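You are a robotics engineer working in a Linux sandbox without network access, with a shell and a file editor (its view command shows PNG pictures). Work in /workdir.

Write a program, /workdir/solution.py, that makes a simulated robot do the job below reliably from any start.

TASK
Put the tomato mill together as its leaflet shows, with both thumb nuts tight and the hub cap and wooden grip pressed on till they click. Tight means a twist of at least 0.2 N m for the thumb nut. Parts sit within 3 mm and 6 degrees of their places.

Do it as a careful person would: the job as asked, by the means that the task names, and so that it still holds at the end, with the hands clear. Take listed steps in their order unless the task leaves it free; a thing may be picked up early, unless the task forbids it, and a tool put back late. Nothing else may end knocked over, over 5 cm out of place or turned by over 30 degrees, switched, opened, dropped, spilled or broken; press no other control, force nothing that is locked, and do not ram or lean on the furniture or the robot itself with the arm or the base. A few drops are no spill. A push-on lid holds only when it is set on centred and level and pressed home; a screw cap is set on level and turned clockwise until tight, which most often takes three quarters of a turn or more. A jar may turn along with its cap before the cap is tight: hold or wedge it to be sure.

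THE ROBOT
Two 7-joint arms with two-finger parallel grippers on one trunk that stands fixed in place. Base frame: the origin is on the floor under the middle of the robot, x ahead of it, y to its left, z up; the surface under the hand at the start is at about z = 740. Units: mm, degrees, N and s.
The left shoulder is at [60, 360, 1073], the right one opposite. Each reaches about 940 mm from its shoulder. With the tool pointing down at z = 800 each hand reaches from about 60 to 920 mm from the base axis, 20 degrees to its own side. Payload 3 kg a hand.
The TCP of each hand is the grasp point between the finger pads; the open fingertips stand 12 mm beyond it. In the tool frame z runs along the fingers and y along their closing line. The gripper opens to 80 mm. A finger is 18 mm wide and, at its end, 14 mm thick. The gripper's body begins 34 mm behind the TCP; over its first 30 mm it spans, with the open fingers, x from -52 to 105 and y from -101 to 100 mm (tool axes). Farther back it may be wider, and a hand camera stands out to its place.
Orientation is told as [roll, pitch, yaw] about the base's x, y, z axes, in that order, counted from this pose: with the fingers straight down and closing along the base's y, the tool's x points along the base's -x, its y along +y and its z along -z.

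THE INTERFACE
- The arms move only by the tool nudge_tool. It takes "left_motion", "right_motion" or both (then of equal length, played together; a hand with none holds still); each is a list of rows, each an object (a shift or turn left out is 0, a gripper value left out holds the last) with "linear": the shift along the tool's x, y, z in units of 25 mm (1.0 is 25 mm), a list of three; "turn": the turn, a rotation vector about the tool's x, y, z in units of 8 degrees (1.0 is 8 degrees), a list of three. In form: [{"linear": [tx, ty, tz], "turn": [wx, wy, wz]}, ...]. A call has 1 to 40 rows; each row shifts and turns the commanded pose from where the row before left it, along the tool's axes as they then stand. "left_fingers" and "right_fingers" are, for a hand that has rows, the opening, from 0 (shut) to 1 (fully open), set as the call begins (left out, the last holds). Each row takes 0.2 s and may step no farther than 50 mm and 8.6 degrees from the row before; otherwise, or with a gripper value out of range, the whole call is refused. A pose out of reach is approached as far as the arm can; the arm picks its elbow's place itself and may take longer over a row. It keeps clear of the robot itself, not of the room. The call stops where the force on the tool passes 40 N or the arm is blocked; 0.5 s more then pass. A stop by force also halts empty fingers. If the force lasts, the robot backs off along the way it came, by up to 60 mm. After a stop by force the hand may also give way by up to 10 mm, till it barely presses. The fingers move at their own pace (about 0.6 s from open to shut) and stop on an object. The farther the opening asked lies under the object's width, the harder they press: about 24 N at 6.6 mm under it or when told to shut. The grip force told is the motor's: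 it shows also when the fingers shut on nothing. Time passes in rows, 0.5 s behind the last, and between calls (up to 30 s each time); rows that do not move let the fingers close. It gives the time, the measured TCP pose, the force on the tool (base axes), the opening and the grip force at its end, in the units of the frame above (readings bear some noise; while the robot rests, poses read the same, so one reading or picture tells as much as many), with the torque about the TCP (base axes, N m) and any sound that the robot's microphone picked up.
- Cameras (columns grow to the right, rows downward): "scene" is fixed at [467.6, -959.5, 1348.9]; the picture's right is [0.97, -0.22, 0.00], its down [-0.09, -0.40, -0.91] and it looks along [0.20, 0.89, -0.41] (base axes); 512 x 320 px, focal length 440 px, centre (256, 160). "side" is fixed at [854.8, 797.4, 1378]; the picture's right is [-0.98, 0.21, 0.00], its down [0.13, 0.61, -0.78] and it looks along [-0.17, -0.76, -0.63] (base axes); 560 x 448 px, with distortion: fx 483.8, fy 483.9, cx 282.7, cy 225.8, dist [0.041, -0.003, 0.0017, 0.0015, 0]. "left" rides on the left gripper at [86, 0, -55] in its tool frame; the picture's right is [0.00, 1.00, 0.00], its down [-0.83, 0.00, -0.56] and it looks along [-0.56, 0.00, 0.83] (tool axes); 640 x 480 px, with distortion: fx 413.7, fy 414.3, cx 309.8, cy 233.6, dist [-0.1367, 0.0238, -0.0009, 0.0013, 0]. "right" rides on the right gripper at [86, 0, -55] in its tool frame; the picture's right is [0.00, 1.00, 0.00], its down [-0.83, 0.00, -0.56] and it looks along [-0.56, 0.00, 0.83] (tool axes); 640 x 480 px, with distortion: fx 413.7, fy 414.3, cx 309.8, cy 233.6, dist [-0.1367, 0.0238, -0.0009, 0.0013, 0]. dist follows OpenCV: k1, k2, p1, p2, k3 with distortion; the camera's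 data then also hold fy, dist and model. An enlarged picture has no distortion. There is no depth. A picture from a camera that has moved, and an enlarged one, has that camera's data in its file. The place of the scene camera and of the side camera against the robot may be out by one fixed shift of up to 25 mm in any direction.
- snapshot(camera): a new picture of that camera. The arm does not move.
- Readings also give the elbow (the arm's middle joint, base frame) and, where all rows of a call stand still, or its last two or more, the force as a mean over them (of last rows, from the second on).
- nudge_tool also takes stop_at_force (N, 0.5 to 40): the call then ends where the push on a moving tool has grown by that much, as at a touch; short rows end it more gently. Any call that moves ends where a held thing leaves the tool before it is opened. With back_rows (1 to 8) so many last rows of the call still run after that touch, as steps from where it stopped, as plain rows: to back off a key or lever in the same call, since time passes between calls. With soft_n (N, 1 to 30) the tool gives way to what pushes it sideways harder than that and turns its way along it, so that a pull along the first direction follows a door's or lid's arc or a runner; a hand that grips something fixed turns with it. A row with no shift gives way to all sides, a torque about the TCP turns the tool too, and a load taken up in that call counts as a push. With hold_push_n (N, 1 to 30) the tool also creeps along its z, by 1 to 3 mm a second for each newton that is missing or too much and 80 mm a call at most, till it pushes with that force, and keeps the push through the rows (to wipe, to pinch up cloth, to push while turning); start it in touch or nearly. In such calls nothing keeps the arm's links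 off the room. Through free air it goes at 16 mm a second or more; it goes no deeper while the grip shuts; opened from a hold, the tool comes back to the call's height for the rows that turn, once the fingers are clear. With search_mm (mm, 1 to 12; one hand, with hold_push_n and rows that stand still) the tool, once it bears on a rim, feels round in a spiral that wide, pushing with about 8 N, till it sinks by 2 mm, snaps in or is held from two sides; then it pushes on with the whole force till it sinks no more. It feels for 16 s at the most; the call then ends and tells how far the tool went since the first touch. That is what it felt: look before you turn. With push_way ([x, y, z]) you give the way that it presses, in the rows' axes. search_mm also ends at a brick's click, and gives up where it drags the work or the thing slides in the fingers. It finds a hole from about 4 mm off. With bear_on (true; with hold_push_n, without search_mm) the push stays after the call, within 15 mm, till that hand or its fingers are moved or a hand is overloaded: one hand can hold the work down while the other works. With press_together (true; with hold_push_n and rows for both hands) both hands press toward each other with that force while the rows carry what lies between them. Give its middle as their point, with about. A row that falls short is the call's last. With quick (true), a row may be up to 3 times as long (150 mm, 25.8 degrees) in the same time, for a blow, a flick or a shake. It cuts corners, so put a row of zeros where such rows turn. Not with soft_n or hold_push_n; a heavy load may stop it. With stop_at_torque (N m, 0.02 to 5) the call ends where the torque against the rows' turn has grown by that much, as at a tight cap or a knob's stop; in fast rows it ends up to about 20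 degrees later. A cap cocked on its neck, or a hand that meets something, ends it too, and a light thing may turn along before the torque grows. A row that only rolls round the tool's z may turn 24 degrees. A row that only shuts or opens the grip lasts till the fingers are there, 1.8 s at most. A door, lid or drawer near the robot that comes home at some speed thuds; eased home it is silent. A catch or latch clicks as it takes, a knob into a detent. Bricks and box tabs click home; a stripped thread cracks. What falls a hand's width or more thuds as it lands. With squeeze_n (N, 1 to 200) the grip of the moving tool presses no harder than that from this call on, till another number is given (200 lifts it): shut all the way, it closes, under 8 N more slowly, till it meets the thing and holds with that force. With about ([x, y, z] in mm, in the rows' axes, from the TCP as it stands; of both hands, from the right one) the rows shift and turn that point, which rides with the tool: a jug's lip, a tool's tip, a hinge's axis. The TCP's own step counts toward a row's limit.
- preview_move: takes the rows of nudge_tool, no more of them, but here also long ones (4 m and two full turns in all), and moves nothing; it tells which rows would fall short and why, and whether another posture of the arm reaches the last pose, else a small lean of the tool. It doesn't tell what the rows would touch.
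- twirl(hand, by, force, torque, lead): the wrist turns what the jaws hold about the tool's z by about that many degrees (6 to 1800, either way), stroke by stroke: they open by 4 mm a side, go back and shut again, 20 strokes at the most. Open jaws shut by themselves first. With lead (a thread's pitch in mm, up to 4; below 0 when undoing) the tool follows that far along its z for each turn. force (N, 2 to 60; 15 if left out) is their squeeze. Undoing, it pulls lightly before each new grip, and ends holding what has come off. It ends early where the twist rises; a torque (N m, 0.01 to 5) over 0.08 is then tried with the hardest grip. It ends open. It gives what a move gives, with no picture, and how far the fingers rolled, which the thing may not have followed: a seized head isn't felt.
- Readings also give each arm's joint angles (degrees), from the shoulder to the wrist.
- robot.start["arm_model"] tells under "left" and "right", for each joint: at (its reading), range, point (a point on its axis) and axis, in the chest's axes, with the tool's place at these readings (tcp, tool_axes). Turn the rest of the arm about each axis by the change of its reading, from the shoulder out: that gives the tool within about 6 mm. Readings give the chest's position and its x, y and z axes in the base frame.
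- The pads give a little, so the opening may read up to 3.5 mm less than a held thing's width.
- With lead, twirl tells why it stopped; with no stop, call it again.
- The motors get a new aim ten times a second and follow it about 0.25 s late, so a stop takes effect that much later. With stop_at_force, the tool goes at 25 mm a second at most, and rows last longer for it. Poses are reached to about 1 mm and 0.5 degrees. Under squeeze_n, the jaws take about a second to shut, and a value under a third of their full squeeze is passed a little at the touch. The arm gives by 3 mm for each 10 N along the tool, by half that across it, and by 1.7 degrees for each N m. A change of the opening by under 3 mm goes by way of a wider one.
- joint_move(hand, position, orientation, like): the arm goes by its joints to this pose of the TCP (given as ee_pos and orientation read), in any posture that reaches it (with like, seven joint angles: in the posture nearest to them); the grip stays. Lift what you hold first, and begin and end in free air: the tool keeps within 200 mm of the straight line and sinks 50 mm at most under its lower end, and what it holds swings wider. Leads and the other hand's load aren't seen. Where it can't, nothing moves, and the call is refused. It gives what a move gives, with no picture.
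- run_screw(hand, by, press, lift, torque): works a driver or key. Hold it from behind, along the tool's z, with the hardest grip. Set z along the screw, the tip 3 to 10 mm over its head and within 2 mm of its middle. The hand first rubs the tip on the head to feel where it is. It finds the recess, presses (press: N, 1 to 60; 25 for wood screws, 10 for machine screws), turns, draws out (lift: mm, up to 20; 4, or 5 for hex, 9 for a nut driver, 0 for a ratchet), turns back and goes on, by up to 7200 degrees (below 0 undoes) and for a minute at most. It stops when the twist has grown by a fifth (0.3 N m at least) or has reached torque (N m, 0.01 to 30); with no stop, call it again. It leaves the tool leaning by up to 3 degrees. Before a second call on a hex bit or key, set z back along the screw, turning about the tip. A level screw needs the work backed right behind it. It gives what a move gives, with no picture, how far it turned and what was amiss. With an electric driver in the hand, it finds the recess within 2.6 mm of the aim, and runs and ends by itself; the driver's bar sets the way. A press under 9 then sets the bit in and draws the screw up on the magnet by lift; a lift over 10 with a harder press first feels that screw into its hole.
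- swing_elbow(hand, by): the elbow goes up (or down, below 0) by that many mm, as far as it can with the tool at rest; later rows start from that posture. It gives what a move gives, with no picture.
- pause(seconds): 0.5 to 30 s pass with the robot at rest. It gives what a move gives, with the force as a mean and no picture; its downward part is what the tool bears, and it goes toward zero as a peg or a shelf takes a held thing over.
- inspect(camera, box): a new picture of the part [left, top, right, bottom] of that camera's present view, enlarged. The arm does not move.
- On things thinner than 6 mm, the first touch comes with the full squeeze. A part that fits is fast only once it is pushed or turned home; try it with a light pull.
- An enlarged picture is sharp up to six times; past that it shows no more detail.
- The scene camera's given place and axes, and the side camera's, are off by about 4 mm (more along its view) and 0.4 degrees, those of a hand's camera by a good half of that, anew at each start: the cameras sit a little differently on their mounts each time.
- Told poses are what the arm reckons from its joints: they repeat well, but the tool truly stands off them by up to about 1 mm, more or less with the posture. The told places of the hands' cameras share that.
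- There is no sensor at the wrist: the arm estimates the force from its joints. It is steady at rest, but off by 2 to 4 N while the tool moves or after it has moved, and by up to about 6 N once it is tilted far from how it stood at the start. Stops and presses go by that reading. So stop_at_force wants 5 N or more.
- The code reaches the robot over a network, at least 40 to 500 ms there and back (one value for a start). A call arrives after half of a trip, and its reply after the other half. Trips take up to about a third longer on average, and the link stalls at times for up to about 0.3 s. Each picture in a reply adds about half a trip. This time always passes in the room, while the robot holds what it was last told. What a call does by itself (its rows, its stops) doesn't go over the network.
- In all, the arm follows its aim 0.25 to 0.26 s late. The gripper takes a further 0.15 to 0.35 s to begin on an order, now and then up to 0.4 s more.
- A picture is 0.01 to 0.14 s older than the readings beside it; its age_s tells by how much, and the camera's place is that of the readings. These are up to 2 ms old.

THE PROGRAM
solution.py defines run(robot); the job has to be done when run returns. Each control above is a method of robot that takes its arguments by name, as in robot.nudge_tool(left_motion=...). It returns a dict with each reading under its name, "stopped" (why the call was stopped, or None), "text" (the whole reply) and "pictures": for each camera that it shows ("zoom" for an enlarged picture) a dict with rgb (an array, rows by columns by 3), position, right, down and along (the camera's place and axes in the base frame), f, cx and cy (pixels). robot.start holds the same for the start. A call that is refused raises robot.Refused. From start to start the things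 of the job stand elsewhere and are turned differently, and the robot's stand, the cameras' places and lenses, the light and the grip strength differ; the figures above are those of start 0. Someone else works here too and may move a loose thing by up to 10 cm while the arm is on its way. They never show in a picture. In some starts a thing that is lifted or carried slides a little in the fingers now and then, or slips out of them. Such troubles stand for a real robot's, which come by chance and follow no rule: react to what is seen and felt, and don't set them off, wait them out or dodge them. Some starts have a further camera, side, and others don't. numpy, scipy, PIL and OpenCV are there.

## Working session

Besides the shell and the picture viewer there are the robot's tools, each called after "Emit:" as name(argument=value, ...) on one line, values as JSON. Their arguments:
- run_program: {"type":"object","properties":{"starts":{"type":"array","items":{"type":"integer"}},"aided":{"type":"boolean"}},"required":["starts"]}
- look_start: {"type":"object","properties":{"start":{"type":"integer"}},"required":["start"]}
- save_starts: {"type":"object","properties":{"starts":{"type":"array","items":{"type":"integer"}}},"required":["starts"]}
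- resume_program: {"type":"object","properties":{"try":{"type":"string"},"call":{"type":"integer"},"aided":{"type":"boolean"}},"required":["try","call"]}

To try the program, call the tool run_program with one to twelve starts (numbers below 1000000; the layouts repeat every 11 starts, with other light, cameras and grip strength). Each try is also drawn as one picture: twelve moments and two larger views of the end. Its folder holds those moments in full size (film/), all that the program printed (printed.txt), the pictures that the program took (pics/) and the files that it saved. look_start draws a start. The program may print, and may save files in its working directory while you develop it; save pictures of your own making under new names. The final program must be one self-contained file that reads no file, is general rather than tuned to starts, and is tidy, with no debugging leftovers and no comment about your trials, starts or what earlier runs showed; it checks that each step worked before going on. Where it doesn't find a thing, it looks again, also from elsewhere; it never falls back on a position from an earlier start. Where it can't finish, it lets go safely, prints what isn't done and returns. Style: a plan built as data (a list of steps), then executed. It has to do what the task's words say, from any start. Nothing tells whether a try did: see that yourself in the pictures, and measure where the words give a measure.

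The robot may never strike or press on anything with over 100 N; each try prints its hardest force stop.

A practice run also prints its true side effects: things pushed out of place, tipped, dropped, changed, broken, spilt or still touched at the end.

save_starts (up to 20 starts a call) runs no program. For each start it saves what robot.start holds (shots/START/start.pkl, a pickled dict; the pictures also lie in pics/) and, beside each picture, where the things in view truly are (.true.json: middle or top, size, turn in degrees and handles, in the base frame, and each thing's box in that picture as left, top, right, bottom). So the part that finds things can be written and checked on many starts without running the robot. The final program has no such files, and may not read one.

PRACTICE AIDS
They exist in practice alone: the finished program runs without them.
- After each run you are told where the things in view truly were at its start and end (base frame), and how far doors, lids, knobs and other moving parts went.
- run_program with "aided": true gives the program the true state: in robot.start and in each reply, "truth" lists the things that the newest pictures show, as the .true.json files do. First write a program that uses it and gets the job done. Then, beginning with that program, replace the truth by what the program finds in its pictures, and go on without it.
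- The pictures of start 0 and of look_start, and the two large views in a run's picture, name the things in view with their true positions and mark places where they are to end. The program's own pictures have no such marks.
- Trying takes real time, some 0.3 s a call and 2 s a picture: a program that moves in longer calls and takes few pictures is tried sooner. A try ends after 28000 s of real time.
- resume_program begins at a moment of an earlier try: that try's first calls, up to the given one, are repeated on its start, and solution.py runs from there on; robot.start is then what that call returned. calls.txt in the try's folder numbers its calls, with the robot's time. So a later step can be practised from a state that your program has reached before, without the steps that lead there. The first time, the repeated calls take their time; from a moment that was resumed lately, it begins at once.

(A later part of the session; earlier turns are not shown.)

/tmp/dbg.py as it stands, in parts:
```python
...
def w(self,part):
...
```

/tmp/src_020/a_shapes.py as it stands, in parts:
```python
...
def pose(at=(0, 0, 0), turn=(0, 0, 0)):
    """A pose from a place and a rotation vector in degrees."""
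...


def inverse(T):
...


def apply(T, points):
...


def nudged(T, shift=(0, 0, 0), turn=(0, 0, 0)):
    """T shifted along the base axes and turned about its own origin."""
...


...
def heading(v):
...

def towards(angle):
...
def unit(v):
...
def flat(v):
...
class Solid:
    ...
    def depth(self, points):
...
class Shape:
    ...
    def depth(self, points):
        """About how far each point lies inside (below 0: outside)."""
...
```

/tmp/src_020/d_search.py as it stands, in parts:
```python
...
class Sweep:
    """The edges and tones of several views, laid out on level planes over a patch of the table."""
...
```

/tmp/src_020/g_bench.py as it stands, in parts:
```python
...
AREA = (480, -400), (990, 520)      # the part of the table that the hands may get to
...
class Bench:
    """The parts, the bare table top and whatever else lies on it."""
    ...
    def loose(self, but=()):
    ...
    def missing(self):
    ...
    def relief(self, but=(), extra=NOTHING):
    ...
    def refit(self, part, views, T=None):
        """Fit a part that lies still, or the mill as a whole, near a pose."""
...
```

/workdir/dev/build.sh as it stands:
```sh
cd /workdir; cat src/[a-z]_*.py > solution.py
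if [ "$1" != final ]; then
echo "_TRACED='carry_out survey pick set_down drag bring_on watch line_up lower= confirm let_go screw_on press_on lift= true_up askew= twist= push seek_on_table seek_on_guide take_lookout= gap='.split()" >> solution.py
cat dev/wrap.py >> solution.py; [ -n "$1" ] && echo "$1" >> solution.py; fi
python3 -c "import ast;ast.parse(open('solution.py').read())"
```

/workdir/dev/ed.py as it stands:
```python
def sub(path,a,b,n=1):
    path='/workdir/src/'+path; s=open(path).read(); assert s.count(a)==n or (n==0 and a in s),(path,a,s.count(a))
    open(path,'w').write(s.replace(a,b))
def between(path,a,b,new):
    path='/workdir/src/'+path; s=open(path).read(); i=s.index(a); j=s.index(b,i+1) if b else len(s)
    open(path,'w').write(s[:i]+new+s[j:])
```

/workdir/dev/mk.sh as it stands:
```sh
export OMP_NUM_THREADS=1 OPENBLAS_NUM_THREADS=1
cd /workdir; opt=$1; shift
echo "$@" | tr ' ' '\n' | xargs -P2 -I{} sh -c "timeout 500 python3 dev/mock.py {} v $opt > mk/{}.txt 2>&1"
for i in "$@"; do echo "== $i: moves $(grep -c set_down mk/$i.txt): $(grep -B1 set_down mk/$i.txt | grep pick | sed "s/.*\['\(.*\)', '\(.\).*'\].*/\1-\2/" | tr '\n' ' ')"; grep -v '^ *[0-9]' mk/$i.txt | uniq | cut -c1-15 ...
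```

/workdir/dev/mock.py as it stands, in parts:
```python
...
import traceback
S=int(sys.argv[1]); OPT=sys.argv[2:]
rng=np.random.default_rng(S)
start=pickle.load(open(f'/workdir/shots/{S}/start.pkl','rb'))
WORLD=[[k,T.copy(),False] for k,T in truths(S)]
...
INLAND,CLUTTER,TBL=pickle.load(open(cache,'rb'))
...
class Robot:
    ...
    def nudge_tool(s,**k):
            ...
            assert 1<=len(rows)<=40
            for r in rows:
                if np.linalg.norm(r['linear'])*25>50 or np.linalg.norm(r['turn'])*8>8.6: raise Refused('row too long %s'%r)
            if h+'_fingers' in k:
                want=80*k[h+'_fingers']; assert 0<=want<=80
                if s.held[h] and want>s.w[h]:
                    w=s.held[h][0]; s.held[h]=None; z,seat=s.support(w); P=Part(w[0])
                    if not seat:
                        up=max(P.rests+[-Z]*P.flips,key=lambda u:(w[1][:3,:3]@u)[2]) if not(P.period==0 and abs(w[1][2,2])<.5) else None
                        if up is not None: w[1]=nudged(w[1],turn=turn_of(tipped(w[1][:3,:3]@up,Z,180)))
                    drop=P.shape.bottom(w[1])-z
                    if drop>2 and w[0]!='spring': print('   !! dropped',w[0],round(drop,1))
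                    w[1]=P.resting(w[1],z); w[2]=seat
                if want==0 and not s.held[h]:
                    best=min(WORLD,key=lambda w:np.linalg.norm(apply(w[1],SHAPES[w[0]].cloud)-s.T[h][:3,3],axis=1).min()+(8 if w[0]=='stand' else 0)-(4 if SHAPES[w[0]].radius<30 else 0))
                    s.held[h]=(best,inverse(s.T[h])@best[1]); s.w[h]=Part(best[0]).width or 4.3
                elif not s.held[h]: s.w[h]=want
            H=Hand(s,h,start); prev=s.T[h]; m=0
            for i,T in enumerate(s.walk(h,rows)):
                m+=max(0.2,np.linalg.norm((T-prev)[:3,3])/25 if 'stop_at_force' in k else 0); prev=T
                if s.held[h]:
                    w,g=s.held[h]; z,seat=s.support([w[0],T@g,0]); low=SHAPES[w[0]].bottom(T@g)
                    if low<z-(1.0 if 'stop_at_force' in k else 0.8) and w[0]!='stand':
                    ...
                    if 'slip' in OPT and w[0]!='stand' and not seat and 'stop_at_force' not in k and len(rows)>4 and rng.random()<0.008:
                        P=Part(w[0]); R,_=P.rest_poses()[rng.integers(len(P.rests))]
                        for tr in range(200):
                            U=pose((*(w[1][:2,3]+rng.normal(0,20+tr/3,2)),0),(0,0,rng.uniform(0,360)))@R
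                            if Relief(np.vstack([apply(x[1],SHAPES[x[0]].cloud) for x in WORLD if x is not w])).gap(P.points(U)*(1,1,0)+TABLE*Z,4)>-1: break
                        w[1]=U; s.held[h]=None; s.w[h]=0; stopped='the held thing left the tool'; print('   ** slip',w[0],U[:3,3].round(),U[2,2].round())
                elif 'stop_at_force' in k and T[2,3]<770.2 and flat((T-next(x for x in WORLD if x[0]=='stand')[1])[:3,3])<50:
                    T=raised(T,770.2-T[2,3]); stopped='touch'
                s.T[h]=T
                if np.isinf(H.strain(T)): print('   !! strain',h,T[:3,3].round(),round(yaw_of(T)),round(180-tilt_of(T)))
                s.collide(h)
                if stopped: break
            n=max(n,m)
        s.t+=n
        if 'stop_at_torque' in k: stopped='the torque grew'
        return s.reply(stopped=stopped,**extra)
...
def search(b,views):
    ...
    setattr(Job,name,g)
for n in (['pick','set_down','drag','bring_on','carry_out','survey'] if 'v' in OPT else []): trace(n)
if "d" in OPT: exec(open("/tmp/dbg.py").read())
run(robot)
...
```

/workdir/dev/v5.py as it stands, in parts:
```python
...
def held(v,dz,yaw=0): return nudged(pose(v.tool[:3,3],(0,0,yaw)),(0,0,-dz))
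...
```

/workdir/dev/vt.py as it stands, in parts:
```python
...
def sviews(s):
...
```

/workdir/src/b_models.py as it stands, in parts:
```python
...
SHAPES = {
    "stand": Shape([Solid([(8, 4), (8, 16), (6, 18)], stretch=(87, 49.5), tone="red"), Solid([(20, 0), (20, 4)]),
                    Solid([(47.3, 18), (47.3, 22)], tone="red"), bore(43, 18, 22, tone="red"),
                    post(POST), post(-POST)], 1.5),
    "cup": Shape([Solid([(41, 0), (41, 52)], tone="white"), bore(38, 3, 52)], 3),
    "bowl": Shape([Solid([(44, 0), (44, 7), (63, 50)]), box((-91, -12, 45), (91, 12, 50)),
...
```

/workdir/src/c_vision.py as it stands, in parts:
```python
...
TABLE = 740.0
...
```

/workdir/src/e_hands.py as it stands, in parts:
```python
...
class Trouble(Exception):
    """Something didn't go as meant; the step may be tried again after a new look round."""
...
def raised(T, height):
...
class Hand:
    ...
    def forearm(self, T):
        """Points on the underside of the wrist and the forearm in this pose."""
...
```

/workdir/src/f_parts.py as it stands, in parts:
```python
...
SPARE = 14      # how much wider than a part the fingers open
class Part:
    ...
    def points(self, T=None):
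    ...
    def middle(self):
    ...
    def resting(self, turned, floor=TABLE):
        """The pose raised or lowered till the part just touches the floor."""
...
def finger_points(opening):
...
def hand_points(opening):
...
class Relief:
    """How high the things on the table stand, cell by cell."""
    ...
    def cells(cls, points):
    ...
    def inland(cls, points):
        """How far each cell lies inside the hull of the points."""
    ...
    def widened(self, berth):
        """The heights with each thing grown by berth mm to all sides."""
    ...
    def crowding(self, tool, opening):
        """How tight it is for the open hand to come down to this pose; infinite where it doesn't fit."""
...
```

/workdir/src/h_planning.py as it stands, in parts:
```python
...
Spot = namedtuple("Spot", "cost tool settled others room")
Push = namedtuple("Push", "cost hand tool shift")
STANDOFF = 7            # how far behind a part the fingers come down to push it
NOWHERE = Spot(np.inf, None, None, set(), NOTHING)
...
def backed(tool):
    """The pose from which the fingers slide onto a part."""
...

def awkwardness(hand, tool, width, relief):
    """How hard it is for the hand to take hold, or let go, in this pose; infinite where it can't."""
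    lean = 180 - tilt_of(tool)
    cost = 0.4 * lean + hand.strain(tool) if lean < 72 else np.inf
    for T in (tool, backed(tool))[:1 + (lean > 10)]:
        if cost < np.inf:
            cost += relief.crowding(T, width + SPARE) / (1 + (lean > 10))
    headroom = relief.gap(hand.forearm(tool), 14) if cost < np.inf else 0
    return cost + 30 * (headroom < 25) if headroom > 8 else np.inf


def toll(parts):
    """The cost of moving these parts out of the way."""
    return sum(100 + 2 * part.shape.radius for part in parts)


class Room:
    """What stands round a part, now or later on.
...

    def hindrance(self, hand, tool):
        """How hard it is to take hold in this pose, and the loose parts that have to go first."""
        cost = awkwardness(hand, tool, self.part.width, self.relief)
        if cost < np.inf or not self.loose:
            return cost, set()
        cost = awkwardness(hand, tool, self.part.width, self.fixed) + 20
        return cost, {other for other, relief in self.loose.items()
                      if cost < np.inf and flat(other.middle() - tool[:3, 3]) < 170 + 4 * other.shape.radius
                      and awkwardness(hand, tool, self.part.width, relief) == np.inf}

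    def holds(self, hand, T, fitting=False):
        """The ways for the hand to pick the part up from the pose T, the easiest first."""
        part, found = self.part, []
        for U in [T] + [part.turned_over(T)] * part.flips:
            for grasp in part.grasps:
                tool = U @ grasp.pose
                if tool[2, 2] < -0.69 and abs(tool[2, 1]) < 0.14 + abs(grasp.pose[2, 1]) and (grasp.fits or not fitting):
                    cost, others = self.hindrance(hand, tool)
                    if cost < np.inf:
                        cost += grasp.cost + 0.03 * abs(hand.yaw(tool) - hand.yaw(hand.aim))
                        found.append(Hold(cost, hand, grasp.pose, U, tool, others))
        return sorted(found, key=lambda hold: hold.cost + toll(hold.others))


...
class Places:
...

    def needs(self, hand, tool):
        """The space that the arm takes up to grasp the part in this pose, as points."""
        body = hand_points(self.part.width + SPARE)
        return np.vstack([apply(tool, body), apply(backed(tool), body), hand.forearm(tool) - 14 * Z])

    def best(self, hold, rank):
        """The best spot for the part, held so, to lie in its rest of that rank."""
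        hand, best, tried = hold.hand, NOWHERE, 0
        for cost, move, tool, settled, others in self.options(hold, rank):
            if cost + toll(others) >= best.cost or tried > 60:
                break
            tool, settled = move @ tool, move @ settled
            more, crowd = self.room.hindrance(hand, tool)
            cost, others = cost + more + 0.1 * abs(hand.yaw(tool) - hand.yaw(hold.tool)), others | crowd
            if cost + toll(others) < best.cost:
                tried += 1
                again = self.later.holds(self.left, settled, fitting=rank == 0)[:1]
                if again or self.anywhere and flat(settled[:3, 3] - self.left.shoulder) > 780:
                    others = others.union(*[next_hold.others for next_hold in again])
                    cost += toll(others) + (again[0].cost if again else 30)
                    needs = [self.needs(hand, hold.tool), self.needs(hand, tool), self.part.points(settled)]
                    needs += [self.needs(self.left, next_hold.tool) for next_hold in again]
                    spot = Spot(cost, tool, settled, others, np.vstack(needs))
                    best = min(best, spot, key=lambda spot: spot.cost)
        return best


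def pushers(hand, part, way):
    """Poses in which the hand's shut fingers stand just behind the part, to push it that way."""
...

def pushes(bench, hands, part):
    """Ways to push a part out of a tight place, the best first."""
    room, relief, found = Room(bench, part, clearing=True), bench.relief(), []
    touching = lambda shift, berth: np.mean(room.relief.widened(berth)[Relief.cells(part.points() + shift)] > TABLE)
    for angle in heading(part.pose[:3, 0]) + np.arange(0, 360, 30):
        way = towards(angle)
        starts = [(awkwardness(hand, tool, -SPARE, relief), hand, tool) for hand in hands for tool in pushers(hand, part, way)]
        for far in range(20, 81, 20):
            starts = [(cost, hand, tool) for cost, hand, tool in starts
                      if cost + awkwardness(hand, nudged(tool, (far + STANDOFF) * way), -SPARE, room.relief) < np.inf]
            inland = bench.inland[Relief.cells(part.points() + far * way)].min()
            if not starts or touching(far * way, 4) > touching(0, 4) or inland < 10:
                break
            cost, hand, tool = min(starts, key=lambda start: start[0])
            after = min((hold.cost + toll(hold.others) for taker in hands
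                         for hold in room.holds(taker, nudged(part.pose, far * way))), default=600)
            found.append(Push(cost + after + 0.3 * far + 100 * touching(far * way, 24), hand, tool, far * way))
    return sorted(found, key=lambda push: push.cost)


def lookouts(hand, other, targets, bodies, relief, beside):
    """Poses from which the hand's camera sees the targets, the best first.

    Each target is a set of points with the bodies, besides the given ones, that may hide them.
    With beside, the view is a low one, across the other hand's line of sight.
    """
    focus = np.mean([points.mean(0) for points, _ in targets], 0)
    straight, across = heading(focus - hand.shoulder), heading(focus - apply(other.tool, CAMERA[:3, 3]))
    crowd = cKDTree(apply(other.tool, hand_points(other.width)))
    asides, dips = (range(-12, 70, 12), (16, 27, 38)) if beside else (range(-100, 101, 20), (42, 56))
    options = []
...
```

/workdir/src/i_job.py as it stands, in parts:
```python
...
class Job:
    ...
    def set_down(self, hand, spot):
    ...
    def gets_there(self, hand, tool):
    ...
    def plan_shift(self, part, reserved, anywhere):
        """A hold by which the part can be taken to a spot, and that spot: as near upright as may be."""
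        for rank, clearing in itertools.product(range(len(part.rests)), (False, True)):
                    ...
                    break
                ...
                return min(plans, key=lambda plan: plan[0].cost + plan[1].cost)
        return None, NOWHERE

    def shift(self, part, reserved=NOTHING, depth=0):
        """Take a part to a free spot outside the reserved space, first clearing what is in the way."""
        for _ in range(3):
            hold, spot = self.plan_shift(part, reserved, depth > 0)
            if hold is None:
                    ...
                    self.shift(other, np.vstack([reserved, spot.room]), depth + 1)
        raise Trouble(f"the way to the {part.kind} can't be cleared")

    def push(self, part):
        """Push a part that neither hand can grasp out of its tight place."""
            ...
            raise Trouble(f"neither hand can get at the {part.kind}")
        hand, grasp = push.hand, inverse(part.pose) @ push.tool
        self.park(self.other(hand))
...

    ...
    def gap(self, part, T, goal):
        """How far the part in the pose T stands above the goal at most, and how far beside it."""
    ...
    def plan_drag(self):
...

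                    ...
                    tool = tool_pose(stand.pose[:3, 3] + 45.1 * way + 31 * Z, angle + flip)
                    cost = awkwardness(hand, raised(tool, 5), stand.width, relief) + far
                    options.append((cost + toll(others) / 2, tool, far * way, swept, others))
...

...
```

```bash
cd /workdir; export OMP_NUM_THREADS=1 OPENBLAS_NUM_THREADS=1; python3 - <<'EOF'
s=open('dev/mock.py').read()
s=s.replace("w[1]=P.resting(w[1],z); w[2]=seat\n","w[1]=P.resting(w[1],z); w[2]=seat\n                    if seat and w[0]=='crank': w[1]=w[1]@pose((0,0,.6),(0,3,0))\n")
s=s.replace("if not(P.period==0","if not(P.period==0")
open('dev/mock.py','w').write(s)
EOF
sh dev/mk.sh x 0 1 2 3 4 5 6 7 8 9 10 2>&1 | head -50
```

```text
== 0: moves 8: bridge-l spindle-r grip-r nut-l sieve-r spring-r nut-r cap-r 
START 0 time 980 calls 516 pics 124 cpu 57 fitted 13
== 1: moves 6: bridge-l sleeve-l spindle-r sieve-r spring-r grip-r 
START 1 time 905 calls 476 pics 118 cpu 38 fitted 13
== 2: moves 5: bridge-l spindle-r grip-r sieve-r spring-r 
START 2 time 869 calls 457 pics 115 cpu 59 fitted 13
== 3: moves 9: bridge-l sieve-r spindle-r sleeve-l sleeve-l spring-r nut-r grip-r cap-r 
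START 3 time 1000 calls 534 pics 127 cpu 56 fitted 13
== 4: moves 5: bridge-l sieve-r spindle-r spring-r grip-r 
START 4 time 882 calls 459 pics 115 cpu 30 fitted 13
== 5: moves 7: bridge-l spindle-r nut-l sieve-r spindle-r spring-r grip-r 
START 5 time 943 calls 498 pics 121 cpu 72 fitted 13
== 6: moves 6: bridge-l sieve-r spindle-r spring-r grip-r cap-r 
START 6 time 912 calls 477 pics 118 cpu 30 fitted 13
== 7: moves 5: bridge-l spindle-r sieve-r spring-r grip-r 
START 7 time 878 calls 461 pics 115 cpu 55 fitted 13
== 8: moves 7: bridge-l spindle-r sieve-r spindle-r spring-r grip-r cap-r 
START 8 time 941 calls 496 pics 121 cpu 53 fitted 13
== 9: moves 6: bridge-l sieve-r spindle-r spring-r grip-r cap-r 
START 9 time 917 calls 479 pics 118 cpu 45 fitted 13
== 10: moves 7: bridge-l sleeve-l sieve-r spindle-r sleeve-r spring-r grip-r 
START 10 time 937 calls 497 pics 121 cpu 41 fitted 13
```

```bash
cd /workdir; export OMP_NUM_THREADS=1 OPENBLAS_NUM_THREADS=1; python3 - <<'EOF'
s=open('dev/mock.py').read()
s=s.replace("S=int(sys.argv[1]); OPT=sys.argv[2:]\nrng=np.random.default_rng(S)","SEED=int(sys.argv[1]); S=SEED%11; OPT=sys.argv[2:]\nrng=np.random.default_rng(SEED)")
s=s.replace("if want==0 and not s.held[h]:","if want==0 and not s.held[h] and s.T[h][2,3]<TABLE+208:")
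s=s.replace("""                s.T[h]=T
""","""                if s.w[h]==0 and not s.held[h]:
                    for w in WORLD:
                        while not w[2] and w[0]!='stand' and abs((T-s.T[h])[2,3])<.5 and SHAPES[w[0]].depth(apply(inverse(w[1])@T,finger_points(0))).max()>0: w[1]=nudged(w[1],.5*unit((T-s.T[h])[:3,3]*(1,1,0)))
                s.T[h]=T
""")
s=s.replace("""if "d" in OPT:""","""if 'move' in OPT:
    _pick=Job.pick; COUNT=[0]; WHEN=set(rng.choice(16,3,replace=False))
    def pick(self,part,hold):
        if COUNT[0] in WHEN:
            w=min([w for w in WORLD if w[0]==part.kind],key=lambda w:flat((w[1]-part.pose)[:3,3]))
            rel=Relief(np.vstack([CLUTTER]+[apply(x[1],SHAPES[x[0]].cloud) for x in WORLD if x is not w]))
            for _ in range(300):
                U=nudged(w[1],rng.uniform(25,100)*towards(rng.uniform(0,360))); p=part.points(U)
                if rel.gap(p*(1,1,0)+TABLE*Z,8)>-1 and p[:,0].min()>550 and p[:,0].max()<940 and p[:,1].max()<440:
                    print('   ** moved',w[0],w[1][:2,3].round(),U[:2,3].round()); w[1]=U; break
        COUNT[0]+=1
        return _pick(self,part,hold)
    Job.pick=pick
if "d" in OPT:""")
s=s.replace("['pick','set_down','drag',","['pick','set_down','push','drag',")
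open('dev/mock.py','w').write(s)
EOF
cat > /tmp/dbg.py <<'EOF'
st=next(w for w in WORLD if w[0]=='stand'); br=next(w for w in WORLD if w[0]=='bridge')
br[1]=st[1]@pose((5,-(57.5+11+14),0))
if br[1][0,3]>st[1][0,3]: br[1]=st[1]@pose((5,(57.5+11+14),0))
EOF
for i in 2 5; do (python3 dev/mock.py $i v d 2>&1 | head -16 | cut -c1-150 > /tmp/o$i.txt &) ; done; sleep 100; cat /tmp/o2.txt /tmp/o5.txt
```

```text
     2 survey     ['stand', 'left']  14s cpu 0.2  tool [ 460.  340. 1103.] yaw 0 lean 0
    16 push       ['bridge', 'left']  25s cpu 1.1  tool [726.  17. 955.] yaw -182 lean 42
    40 push       ['bridge', 'left']  22s cpu 1.1  tool [727.  35. 955.] yaw -2 lean 0
    62 push       ['bridge', 'left']  0s cpu 0.5  tool [727.  35. 955.] yaw -2 lean 0
stand: neither hand can get at the bridge
    62 survey     ['stand', 'left']  15s cpu 0.2  tool [ 460.  340. 1103.] yaw 0 lean 0
    77 push       ['bridge', 'left']  0s cpu 0.5  tool [ 460.  340. 1103.] yaw 0 lean 0
stand: neither hand can get at the bridge
    80 survey     ['stand', 'left']  14s cpu 0.2  tool [ 460.  340. 1103.] yaw -0 lean 0
    94 push       ['bridge', 'left']  0s cpu 0.4  tool [ 460.  340. 1103.] yaw -0 lean 0
stand: neither hand can get at the bridge
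    96 survey     ['stand', 'left']  14s cpu 0.2  tool [ 460.  340. 1103.] yaw -0 lean 0
   111 push       ['bridge', 'left']  0s cpu 0.4  tool [ 460.  340. 1103.] yaw -0 lean 0
stand: neither hand can get at the bridge
   113 survey     ['stand', 'left']  14s cpu 0.2  tool [ 460.  340. 1103.] yaw -0 lean 0
   127 push       ['bridge', 'left']  0s cpu 0.5  tool [ 460.  340. 1103.] yaw -0 lean 0
     2 survey     ['stand', 'left']  14s cpu 0.3  tool [ 460.  340. 1103.] yaw 0 lean 0
    16 push       ['bridge', 'left']  25s cpu 1.7  tool [717.  68. 955.] yaw -3 lean 0
    40 pick       ['bridge', 'left']  15s cpu 0.2  tool [726. 248. 768.] yaw -93 lean 0
    55 set_down   ['left', 'left']  12s cpu 0.3  tool [661.  21. 799.] yaw -93 lean 0
    67 drag       ['left']  25s cpu 0.5  tool [718. 110. 955.] yaw 83 lean 0
     0 carry_out  ['stand', 'left']  92s cpu 11.7  tool [718. 110. 955.] yaw 83 lean 0
    92 pick       ['cup', 'left']  16s cpu 0.3  tool [654. 332. 804.] yaw -78 lean 0
    92 bring_on   ['cup', 'left']  28s cpu 1.0  tool [724.  96. 808.] yaw -78 lean 0
    92 carry_out  ['cup', 'left']  32s cpu 1.0  tool [724.  96. 853.] yaw -78 lean 0
   125 pick       ['bowl', 'left']  15s cpu 0.3  tool [818. 334. 800.] yaw -80 lean 24
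   125 bring_on   ['bowl', 'left']  44s cpu 1.1  tool [704.  92. 864.] yaw -78 lean 24
   125 carry_out  ['bowl', 'left']  49s cpu 1.2  tool [697.  90. 907.] yaw -78 lean 24
   176 pick       ['spindle', 'right']  18s cpu 0.2  tool [779. -70. 828.] yaw 75 lean 0
   194 set_down   ['right', 'right']  11s cpu 0.2  tool [ 601. -289.  859.] yaw 95 lean 0
   205 pick       ['nut', 'left']  19s cpu 0.3  tool [593. 132. 769.] yaw -4 lean 0
   224 set_down   ['left', 'left']  10s cpu 0.2  tool [651. 271. 800.] yaw -4 lean 0
```

```bash
cd /workdir; export OMP_NUM_THREADS=1 OPENBLAS_NUM_THREADS=1; cat > /tmp/e4.py <<'EOF'
exec(open('/workdir/dev/ed.py').read())
H='h_planning.py'; J='i_job.py'
between(H,'    def hindrance(self, hand, tool):','    def holds(','''    def hindrance(self, hand, tool, opening=None):
        """How hard it is to take hold in this pose, and the loose parts that have to go first."""
        opening = self.part.width + SPARE if opening is None else opening
        cost = awkwardness(hand, tool, opening, self.relief)
        if cost < np.inf or not self.loose:
            return cost, set()
        cost = awkwardness(hand, tool, opening, self.fixed) + 20
        return cost, {other for other, relief in self.loose.items()
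                      if cost < np.inf and flat(other.middle() - tool[:3, 3]) < 170 + 4 * other.shape.radius
                      and awkwardness(hand, tool, opening, relief) == np.inf}

''')
sub(H,'def awkwardness(hand, tool, width, relief):','def awkwardness(hand, tool, opening, relief):')
sub(H,'relief.crowding(T, width + SPARE)','relief.crowding(T, opening)')
sub(J,'awkwardness(hand, raised(tool, 5), stand.width, relief)','awkwardness(hand, raised(tool, 5), stand.width + SPARE, relief)')
between(H,'''    def needs(self, hand, tool):''','    def best(','')
sub(H,'''                    needs = [self.needs(hand, hold.tool), self.needs(hand, tool), self.part.points(settled)]
                    needs += [self.needs(self.left, next_hold.tool) for next_hold in again]
                    spot = Spot(cost, tool, settled, others, np.vstack(needs))
''','''                    poses = [(hand, hold.tool), (hand, tool)] + [(self.left, next_hold.tool) for next_hold in again]
                    room = [arm_room(arm, T, self.part.width + SPARE) for arm, T in poses]
                    spot = Spot(cost, tool, settled, others, np.vstack(room + [self.part.points(settled)]))
''')
sub(H,'def toll(parts):','''def arm_room(hand, tool, opening):
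    """The space that an arm takes up to grasp in this pose, as points."""
    body = hand_points(opening)
    return np.vstack([apply(tool, body), apply(backed(tool), body), hand.forearm(tool) - 14 * Z])


def toll(parts):''')
sub(H,'Push = namedtuple("Push", "cost hand tool shift")','Push = namedtuple("Push", "cost hand tool shift others room")')
between(H,'def pushes(bench','def lookouts(','''def pushes(bench, hands, part):
    """Ways to push a part out of a tight place, the best first."""
    room, itself, found = Room(bench, part, clearing=True), Relief(part.points()), []
    touching = lambda relief, shift, berth: np.mean(relief.widened(berth)[Relief.cells(part.points() + shift)] > TABLE)
    for angle in heading(part.pose[:3, 0]) + np.arange(0, 360, 30):
        way = towards(angle)
        starts = [(*room.hindrance(hand, tool, 0), hand, tool) for hand in hands for tool in pushers(hand, part, way)
                  if awkwardness(hand, tool, 0, itself) < np.inf]
        for far in range(20, 121, 20):
            ends = [room.hindrance(hand, nudged(tool, (far + STANDOFF) * way), 0) for *_, hand, tool in starts]
            met = {other for other, relief in room.loose.items() if touching(relief, far * way, 4) > touching(relief, 0, 4)}
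            starts = [(max(cost, more), others | crowd | met, hand, tool)
                      for (cost, others, hand, tool), (more, crowd) in zip(starts, ends) if cost + more < np.inf]
            if (not starts or touching(room.fixed, far * way, 4) > touching(room.fixed, 0, 4)
                    or bench.inland[Relief.cells(part.points() + far * way)].min() < 10):
                break
            cost, others, hand, tool = min(starts, key=lambda start: start[0] + toll(start[1]))
            cost += min((hold.cost + toll(hold.others | others) for taker in hands
                         for hold in room.holds(taker, nudged(part.pose, far * way))), default=2000 + toll(others))
            space = np.vstack([arm_room(hand, tool, 0), part.points()])
            found.append(Push(cost + 0.3 * far + 100 * touching(room.fixed, far * way, 24), hand, tool, far * way, others,
                              np.vstack([space + share * far * way for share in (0, 0.5, 1)])))
    return sorted(found, key=lambda push: push.cost)


''')
between(J,'''            hold, spot = self.plan_shift(part, reserved, depth > 0)''','''        raise Trouble(f"the way to''','''            hold, plan = self.plan_shift(part, reserved, depth > 0)
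            if plan.others and depth < 3:
                for other in sorted(plan.others, key=lambda other: -other.shape.high[2]):
                    self.shift(other, np.vstack([reserved, plan.room]), depth + 1)
            elif plan.others:
                break
            elif hold is None:
                return self.push(part, plan)
            else:
                self.pick(part, hold)
                return self.set_down(hold.hand, plan)
''')
sub(J,'''        return None, NOWHERE
''','''        for push in pushes(self.bench, self.hands, part)[:8]:
            if self.gets_there(push.hand, push.tool):
                return None, push
        raise Trouble(f"neither hand can get at the {part.kind}")
''')
sub(J,'''        """A hold by which the part can be taken to a spot, and that spot: as near upright as may be."""''','''        """A hold by which the part can be taken to a spot, as near upright as may be, and that spot; else a push."""''')
between(J,'    def push(self, part):','        hand, grasp = push.hand','''    def push(self, part, push):
        """Push a part that neither hand can grasp out of its tight place."""
''')
EOF
python3 /tmp/e4.py
for i in 2 5; do (timeout 100 python3 dev/mock.py $i v d 2>&1 | head -16 | cut -c1-150 > /tmp/o$i.txt &) ; done; sleep 75; cat /tmp/o2.txt /tmp/o5.txt
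```

```text
     2 survey     ['stand', 'left']  14s cpu 0.2  tool [ 460.  340. 1103.] yaw 0 lean 0
    17 pick       ['cup', 'left']  16s cpu 0.2  tool [710. 254. 804.] yaw 4 lean 0
    33 set_down   ['left', 'left']  9s cpu 0.2  tool [631. 311. 835.] yaw 4 lean 0
    43 push       ['bridge', 'left']  28s cpu 0.7  tool [730. 117. 955.] yaw -182 lean 42
    72 pick       ['bridge', 'left']  16s cpu 0.3  tool [734. 237. 768.] yaw -92 lean 0
    87 set_down   ['left', 'left']  14s cpu 0.4  tool [ 621. -119.  800.] yaw -92 lean 0
   101 drag       ['left']  26s cpu 0.5  tool [720. 119. 955.] yaw 83 lean 0
     0 carry_out  ['stand', 'left']  127s cpu 16.7  tool [720. 119. 955.] yaw 83 lean 0
   127 pick       ['cup', 'left']  16s cpu 0.1  tool [591. 338. 804.] yaw -71 lean 0
   127 bring_on   ['cup', 'left']  28s cpu 0.5  tool [726. 105. 808.] yaw -77 lean 0
   127 carry_out  ['cup', 'left']  32s cpu 0.6  tool [726. 105. 853.] yaw -77 lean 0
   159 pick       ['bowl', 'left']  14s cpu 0.1  tool [793. 306. 800.] yaw -67 lean 24
   159 bring_on   ['bowl', 'left']  44s cpu 0.6  tool [706. 100. 864.] yaw -77 lean 24
   159 carry_out  ['bowl', 'left']  48s cpu 0.6  tool [699.  99. 907.] yaw -77 lean 24
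   210 pick       ['spindle', 'right']  18s cpu 0.2  tool [782. -60. 828.] yaw 88 lean 0
   228 set_down   ['right', 'right']  10s cpu 0.2  tool [651.  31. 859.] yaw 48 lean 0
     2 survey     ['stand', 'left']  14s cpu 0.2  tool [ 460.  340. 1103.] yaw 0 lean 0
    16 push       ['bridge', 'left']  26s cpu 0.5  tool [718.  88. 955.] yaw -3 lean 0
    41 pick       ['bridge', 'left']  15s cpu 0.2  tool [726. 243. 768.] yaw -93 lean 0
    56 set_down   ['left', 'left']  13s cpu 0.3  tool [651. -39. 799.] yaw -93 lean 0
    68 drag       ['left']  25s cpu 0.4  tool [717. 110. 955.] yaw 83 lean 0
     0 carry_out  ['stand', 'left']  94s cpu 12.3  tool [717. 110. 955.] yaw 83 lean 0
    94 pick       ['cup', 'left']  16s cpu 0.3  tool [654. 342. 804.] yaw -93 lean 0
    94 bring_on   ['cup', 'left']  28s cpu 0.9  tool [723. 106. 808.] yaw -93 lean 0
    94 carry_out  ['cup', 'left']  32s cpu 1.0  tool [723. 106. 853.] yaw -93 lean 0
   126 pick       ['bowl', 'left']  15s cpu 0.3  tool [818. 334. 800.] yaw -80 lean 24
   126 bring_on   ['bowl', 'left']  44s cpu 1.1  tool [704.  92. 864.] yaw -78 lean 24
   126 carry_out  ['bowl', 'left']  49s cpu 1.2  tool [697.  90. 907.] yaw -78 lean 24
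   177 pick       ['spindle', 'right']  18s cpu 0.2  tool [779. -70. 828.] yaw 60 lean 0
   195 set_down   ['right', 'right']  11s cpu 0.2  tool [631. 141. 859.] yaw -0 lean 0
   209 pick       ['sieve', 'right']  19s cpu 0.2  tool [888. -90. 777.] yaw 191 lean 38
   229 set_down   ['right', 'right']  10s cpu 0.2  tool [712. -65. 805.] yaw 211 lean 38
```

```bash
cd /workdir; export OMP_NUM_THREADS=1 OPENBLAS_NUM_THREADS=1; cat > /tmp/t.py <<'EOF'
exec(open('/workdir/dev/vt.py').read())
for S in map(int,sys.argv[1:]):
    vs=sviews(S); b=Bench(); sw=[Sweep(vs,*AREA,c) for c in(1.5,3)]; b.search(sw)
    cup=next(p for p in b.parts if p.kind=='cup'); r=b.refit(cup,vs) if cup.pose is not None else None
    print(S,[p.kind for p in b.missing()],r and np.round(r[1:],2))
EOF
(python3 /tmp/t.py 0 1 2 3 4 5 &) ; python3 /tmp/t.py 6 7 8 9 10; sleep 12; sh dev/build.sh "TRIES=5"; 
nohup sh -c 'cp -r /workdir/src /tmp/src_snap; for i in $(seq 100 139); do timeout 600 python3 dev/mock.py $i v move > mk/m$i.txt 2>&1; done' >/dev/null 2>&1 &
```

```text
6 [] [0.64 0.84 0.93]
7 [] [0.71 0.8  0.94]
8 [] [0.63 0.74 0.95]
9 [] [0.65 0.84 0.94]
10 [] [0.72 0.79 0.92]
```

Emit:
run_program(starts=[2,9,11,12,13,14], aided=true)

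```text
start 2: the program ran to its end; ended at 528 s after 280 calls; force stops 0; side effects: none; picture: runs/021_start2/film.png
truly, at the start (base frame, mm): mill stand middle [812.0, 108.0, 828.0], turned -92.0 degrees; catch cup middle [707.0, 293.0, 766.0], turned -86.0 degrees; mill bowl middle [848.0, 329.0, 765.0], turned -82.0 degrees; sieve disc middle [890.0, -61.0, 750.0], turned -65.0 degrees; paddle spindle middle [778.0, -58.0, 791.0], turned -77.0 degrees; steel spring middle [813.0, -141.0, 760.0], turned -94.0 degrees; bridge bar middle [684.0, 114.0, 746.0], turned -90.0 degrees; spacer sleeve middle [582.0, 158.0, 751.0], turned -112.0 degrees; spacer sleeve middle [638.0, 131.0, 751.0], turned -107.0 degrees; crank arm middle [695.0, -45.0, 754.0], turned -109.0 degrees; thumb nut middle [627.0, 81.0, 747.0], turned -5.0 degrees; thumb nut middle [599.0, 16.0, 747.0], turned -23.0 degrees; hub cap middle [686.0, -118.0, 747.0], turned -97.0 degrees; wooden grip middle [872.0, -173.0, 758.0], turned -89.0 degrees; drying rod middle [810.0, -249.0, 758.0], turned -90.0 degrees; drying rod middle [810.0, -222.0, 758.0], turned -90.0 degrees
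truly, at the end (base frame, mm): mill stand middle [769.0, 114.0, 828.0], turned -90.0 degrees; catch cup middle [769.0, 113.0, 784.0], turned -86.0 degrees; mill bowl middle [768.0, 113.0, 843.0], turned -90.0 degrees; sieve disc middle [890.0, -61.0, 750.0], turned -65.0 degrees; paddle spindle middle [644.0, 170.0, 791.0], turned 164.0 degrees; steel spring middle [647.0, 10.0, 760.0], turned -95.0 degrees; bridge bar middle [621.0, -125.0, 746.0], turned -90.0 degrees; spacer sleeve middle [582.0, 158.0, 751.0], turned -112.0 degrees; spacer sleeve middle [638.0, 131.0, 751.0], turned -107.0 degrees; crank arm middle [695.0, -45.0, 754.0], turned -109.0 degrees; thumb nut middle [627.0, 81.0, 747.0], turned -5.0 degrees; thumb nut middle [631.0, 301.0, 747.0], turned -21.0 degrees; hub cap middle [686.0, -118.0, 747.0], turned -97.0 degrees; wooden grip middle [661.0, -140.0, 758.0], turned -89.0 degrees; notched rail middle [650.0, -530.0, 751.0], turned -90.0 degrees
sieve: the right hand didn't get where it was sent (out of reach)
sieve: neither hand can get at the sieve
sieve: the right hand didn't get where it was sent (out of reach)
sieve: the right hand didn't get where it was sent (out of reach)
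sieve: the right hand didn't get where it was sent (out of reach)
Not done: sieve, spindle, sleeve, sleeve, spring, bridge, nut, nut, spindle, crank, grip, crank, cap
sim time 528, calls 280, cpu 99

start 9: the program ran to its end; ended at 1363 s after 515 calls; force stops 0; side effects: none; picture: runs/021_start9/film.png
truly, at the start (base frame, mm): mill stand middle [805.0, 110.0, 828.0], turned -95.0 degrees; catch cup middle [726.0, 316.0, 766.0], turned -100.0 degrees; mill bowl middle [887.0, 345.0, 765.0], turned -90.0 degrees; sieve disc middle [877.0, -62.0, 750.0], turned -88.0 degrees; paddle spindle middle [755.0, -62.0, 791.0], turned -85.0 degrees; steel spring middle [790.0, -170.0, 760.0], turned -78.0 degrees; bridge bar middle [696.0, 86.0, 746.0], turned -83.0 degrees; spacer sleeve middle [603.0, 178.0, 751.0], turned -104.0 degrees; spacer sleeve middle [661.0, 218.0, 751.0], turned -80.0 degrees; crank arm middle [665.0, -84.0, 754.0], turned -97.0 degrees; thumb nut middle [637.0, 71.0, 747.0], turned -8.0 degrees; thumb nut middle [583.0, 64.0, 747.0], turned -9.0 degrees; hub cap middle [718.0, -175.0, 747.0], turned -99.0 degrees; wooden grip middle [884.0, -166.0, 758.0], turned -118.0 degrees; drying rod middle [810.0, -222.0, 758.0], turned -90.0 degrees; drying rod middle [810.0, -249.0, 758.0], turned -90.0 degrees
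truly, at the end (base frame, mm): mill stand middle [776.0, 120.0, 828.0], turned -95.0 degrees; catch cup middle [777.0, 120.0, 784.0], turned -105.0 degrees; mill bowl middle [777.0, 120.0, 843.0], turned -95.0 degrees; sieve disc middle [776.0, 120.0, 831.0], turned -152.0 degrees; paddle spindle middle [775.0, 124.0, 875.0], turned -94.0 degrees; steel spring middle [777.0, 120.0, 868.0], turned -81.0 degrees; bridge bar middle [776.0, 120.0, 896.0], turned -95.0 degrees; spacer sleeve middle [783.0, 198.0, 879.0], turned -109.0 degrees; spacer sleeve middle [770.0, 43.0, 879.0], turned -85.0 degrees; crank arm middle [775.0, 97.0, 919.0], turned -95.0 degrees; thumb nut middle [783.0, 198.0, 909.0], turned -57.0 degrees; thumb nut middle [770.0, 42.0, 909.0], turned -46.0 degrees; hub cap middle [777.0, 120.0, 925.0], turned -103.0 degrees; wooden grip middle [773.0, 71.0, 935.0], turned -153.0 degrees; notched rail middle [650.0, -530.0, 751.0], turned -90.0 degrees
The mill is put together.
sim time 1363, calls 515, cpu 100

start 11: the program ran to its end; ended at 452 s after 259 calls; force stops 0; side effects: none; picture: runs/021_start11/film.png
truly, at the start (base frame, mm): mill stand middle [819.0, 119.0, 828.0], turned -89.0 degrees; catch cup middle [705.0, 332.0, 766.0], turned -82.0 degrees; mill bowl middle [860.0, 332.0, 765.0], turned -90.0 degrees; sieve disc middle [878.0, -37.0, 750.0], turned -85.0 degrees; paddle spindle middle [768.0, -77.0, 791.0], turned -83.0 degrees; steel spring middle [789.0, -148.0, 760.0], turned -71.0 degrees; bridge bar middle [700.0, 154.0, 746.0], turned -98.0 degrees; spacer sleeve middle [580.0, 129.0, 751.0], turned -86.0 degrees; spacer sleeve middle [604.0, 188.0, 751.0], turned -55.0 degrees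; crank arm middle [672.0, -78.0, 754.0], turned -56.0 degrees; thumb nut middle [628.0, 68.0, 747.0], turned -33.0 degrees; thumb nut middle [709.0, 14.0, 747.0], turned -19.0 degrees; hub cap middle [719.0, -163.0, 747.0], turned -124.0 degrees; wooden grip middle [876.0, -149.0, 758.0], turned -91.0 degrees; drying rod middle [810.0, -222.0, 758.0], turned -90.0 degrees
truly, at the end (base frame, mm): mill stand middle [774.0, 133.0, 828.0], turned -90.0 degrees; catch cup middle [775.0, 132.0, 784.0], turned -77.0 degrees; mill bowl middle [775.0, 133.0, 843.0], turned -90.0 degrees; sieve disc middle [752.0, 2.0, 751.0], turned 34.0 degrees; paddle spindle middle [728.0, -44.0, 791.0], turned -87.0 degrees; steel spring middle [789.0, -148.0, 760.0], turned -71.0 degrees; bridge bar middle [611.0, -128.0, 746.0], turned -77.0 degrees; spacer sleeve middle [580.0, 129.0, 751.0], turned -86.0 degrees; spacer sleeve middle [604.0, 188.0, 751.0], turned -55.0 degrees; crank arm middle [672.0, -78.0, 754.0], turned -56.0 degrees; thumb nut middle [628.0, 68.0, 747.0], turned -33.0 degrees; thumb nut middle [709.0, 14.0, 747.0], turned -19.0 degrees; hub cap middle [719.0, -163.0, 747.0], turned -124.0 degrees; wooden grip middle [624.0, 0.0, 758.0], turned -90.0 degrees; notched rail middle [650.0, -530.0, 751.0], turned -90.0 degrees
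sieve: the spindle can't be seen where last found
sieve: the sieve slipped out of the fingers
sieve: neither hand can get at the sieve
sieve: neither hand can get at the sieve
sieve: neither hand can get at the sieve
Not done: sieve, spindle, sleeve, sleeve, spring, bridge, nut, nut, spindle, crank, grip, crank, cap
sim time 452, calls 259, cpu 98

start 12: the program ran to its end; ended at 1150 s after 492 calls; force stops 0; side effects: none; picture: runs/021_start12/film.png
truly, at the start (base frame, mm): mill stand middle [819.0, 120.0, 828.0], turned -83.0 degrees; catch cup middle [683.0, 332.0, 766.0], turned -67.0 degrees; mill bowl middle [839.0, 340.0, 765.0], turned -89.0 degrees; sieve disc middle [891.0, -71.0, 750.0], turned -90.0 degrees; paddle spindle middle [764.0, -62.0, 791.0], turned -78.0 degrees; steel spring middle [795.0, -175.0, 760.0], turned -118.0 degrees; bridge bar middle [709.0, 152.0, 746.0], turned -89.0 degrees; spacer sleeve middle [656.0, 250.0, 751.0], turned -107.0 degrees; spacer sleeve middle [666.0, 122.0, 751.0], turned -105.0 degrees; crank arm middle [674.0, -63.0, 754.0], turned -121.0 degrees; thumb nut middle [637.0, 75.0, 747.0], turned -11.0 degrees; thumb nut middle [693.0, 15.0, 747.0], turned -19.0 degrees; hub cap middle [600.0, -73.0, 747.0], turned -52.0 degrees; wooden grip middle [881.0, -151.0, 758.0], turned -123.0 degrees; drying rod middle [810.0, -222.0, 758.0], turned -90.0 degrees; drying rod middle [810.0, -249.0, 758.0], turned -90.0 degrees
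truly, at the end (base frame, mm): mill stand middle [761.0, 127.0, 828.0], turned -84.0 degrees; catch cup middle [761.0, 127.0, 784.0], turned -76.0 degrees; mill bowl middle [761.0, 127.0, 843.0], turned -85.0 degrees; sieve disc middle [762.0, 126.0, 831.0], turned -98.0 degrees; paddle spindle middle [766.0, 127.0, 875.0], turned 157.0 degrees; steel spring middle [762.0, 126.0, 868.0], turned -119.0 degrees; bridge bar middle [762.0, 127.0, 896.0], turned -84.0 degrees; spacer sleeve middle [769.0, 49.0, 879.0], turned -102.0 degrees; spacer sleeve middle [753.0, 205.0, 879.0], turned -145.0 degrees; crank arm middle [764.0, 103.0, 919.0], turned -85.0 degrees; thumb nut middle [769.0, 49.0, 909.0], turned -91.0 degrees; thumb nut middle [753.0, 204.0, 909.0], turned -142.0 degrees; hub cap middle [762.0, 127.0, 925.0], turned -56.0 degrees; wooden grip middle [767.0, 78.0, 935.0], turned -163.0 degrees; notched rail middle [650.0, -530.0, 751.0], turned -90.0 degrees
The mill is put together.
sim time 1150, calls 492, cpu 79

start 13: the program ran to its end; ended at 1219 s after 517 calls; force stops 0; side effects: none; picture: runs/021_start13/film.png
truly, at the start (base frame, mm): mill stand middle [812.0, 108.0, 828.0], turned -92.0 degrees; catch cup middle [707.0, 293.0, 766.0], turned -86.0 degrees; mill bowl middle [848.0, 329.0, 765.0], turned -82.0 degrees; sieve disc middle [890.0, -61.0, 750.0], turned -65.0 degrees; paddle spindle middle [778.0, -58.0, 791.0], turned -77.0 degrees; steel spring middle [813.0, -141.0, 760.0], turned -94.0 degrees; bridge bar middle [684.0, 114.0, 746.0], turned -90.0 degrees; spacer sleeve middle [582.0, 158.0, 751.0], turned -112.0 degrees; spacer sleeve middle [638.0, 131.0, 751.0], turned -107.0 degrees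; crank arm middle [695.0, -45.0, 754.0], turned -109.0 degrees; thumb nut middle [627.0, 81.0, 747.0], turned -5.0 degrees; thumb nut middle [599.0, 16.0, 747.0], turned -23.0 degrees; hub cap middle [686.0, -118.0, 747.0], turned -97.0 degrees; wooden grip middle [872.0, -173.0, 758.0], turned -89.0 degrees; drying rod middle [810.0, -276.0, 758.0], turned -90.0 degrees; drying rod middle [810.0, -303.0, 758.0], turned -90.0 degrees
truly, at the end (base frame, mm): mill stand middle [770.0, 114.0, 828.0], turned -89.0 degrees; catch cup middle [770.0, 114.0, 784.0], turned -83.0 degrees; mill bowl middle [770.0, 113.0, 843.0], turned -89.0 degrees; sieve disc middle [770.0, 114.0, 831.0], turned -54.0 degrees; paddle spindle middle [768.0, 117.0, 875.0], turned -90.0 degrees; steel spring middle [770.0, 113.0, 868.0], turned -168.0 degrees; bridge bar middle [770.0, 114.0, 896.0], turned -88.0 degrees; spacer sleeve middle [771.0, 36.0, 879.0], turned -112.0 degrees; spacer sleeve middle [768.0, 192.0, 879.0], turned -106.0 degrees; crank arm middle [771.0, 90.0, 919.0], turned -90.0 degrees; thumb nut middle [768.0, 191.0, 909.0], turned -59.0 degrees; thumb nut middle [771.0, 36.0, 909.0], turned -49.0 degrees; hub cap middle [770.0, 113.0, 925.0], turned -95.0 degrees; wooden grip middle [771.0, 64.0, 935.0], turned -88.0 degrees; notched rail middle [650.0, -530.0, 751.0], turned -90.0 degrees
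The mill is put together.
sim time 1219, calls 517, cpu 104

start 14: the program ran to its end; ended at 692 s after 359 calls; force stops 0; side effects: none; picture: runs/021_start14/film.png
truly, at the start (base frame, mm): mill stand middle [802.0, 122.0, 828.0], turned -88.0 degrees; catch cup middle [660.0, 292.0, 766.0], turned -74.0 degrees; mill bowl middle [885.0, 350.0, 765.0], turned -92.0 degrees; sieve disc middle [876.0, -67.0, 750.0], turned -79.0 degrees; paddle spindle middle [763.0, -89.0, 791.0], turned -90.0 degrees; steel spring middle [744.0, -20.0, 760.0], turned -65.0 degrees; bridge bar middle [704.0, 102.0, 746.0], turned -91.0 degrees; spacer sleeve middle [662.0, 179.0, 751.0], turned -93.0 degrees; spacer sleeve middle [760.0, 253.0, 751.0], turned -70.0 degrees; crank arm middle [652.0, -83.0, 754.0], turned -86.0 degrees; thumb nut middle [648.0, 94.0, 747.0], turned -14.0 degrees; thumb nut middle [653.0, 33.0, 747.0], turned 5.0 degrees; hub cap middle [740.0, -164.0, 747.0], turned -63.0 degrees; wooden grip middle [894.0, -177.0, 758.0], turned -66.0 degrees; drying rod middle [810.0, -222.0, 758.0], turned -90.0 degrees; drying rod middle [810.0, -249.0, 758.0], turned -90.0 degrees
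truly, at the end (base frame, mm): mill stand middle [768.0, 126.0, 828.0], turned -88.0 degrees; catch cup middle [769.0, 126.0, 784.0], turned -71.0 degrees; mill bowl middle [769.0, 126.0, 843.0], turned -88.0 degrees; sieve disc middle [769.0, 126.0, 831.0], turned -76.0 degrees; paddle spindle middle [767.0, 130.0, 875.0], turned -89.0 degrees; steel spring middle [719.0, 18.0, 760.0], turned -139.0 degrees; bridge bar middle [591.0, -19.0, 746.0], turned -90.0 degrees; spacer sleeve middle [772.0, 49.0, 879.0], turned -105.0 degrees; spacer sleeve middle [760.0, 253.0, 751.0], turned -70.0 degrees; crank arm middle [652.0, -83.0, 754.0], turned -86.0 degrees; thumb nut middle [648.0, 94.0, 747.0], turned -14.0 degrees; thumb nut middle [653.0, 33.0, 747.0], turned 5.0 degrees; hub cap middle [740.0, -164.0, 747.0], turned -63.0 degrees; wooden grip middle [894.0, -177.0, 758.0], turned -66.0 degrees; notched rail middle [650.0, -530.0, 751.0], turned -90.0 degrees
sleeve: the grip can't be seen where last found
sleeve: the grip can't be seen where last found
sleeve: the grip can't be seen where last found
sleeve: the grip can't be seen where last found
sleeve: the grip can't be seen where last found
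Not done: sleeve, spring, bridge, nut, nut, spindle, crank, grip, crank, cap
sim time 692, calls 359, cpu 118
```

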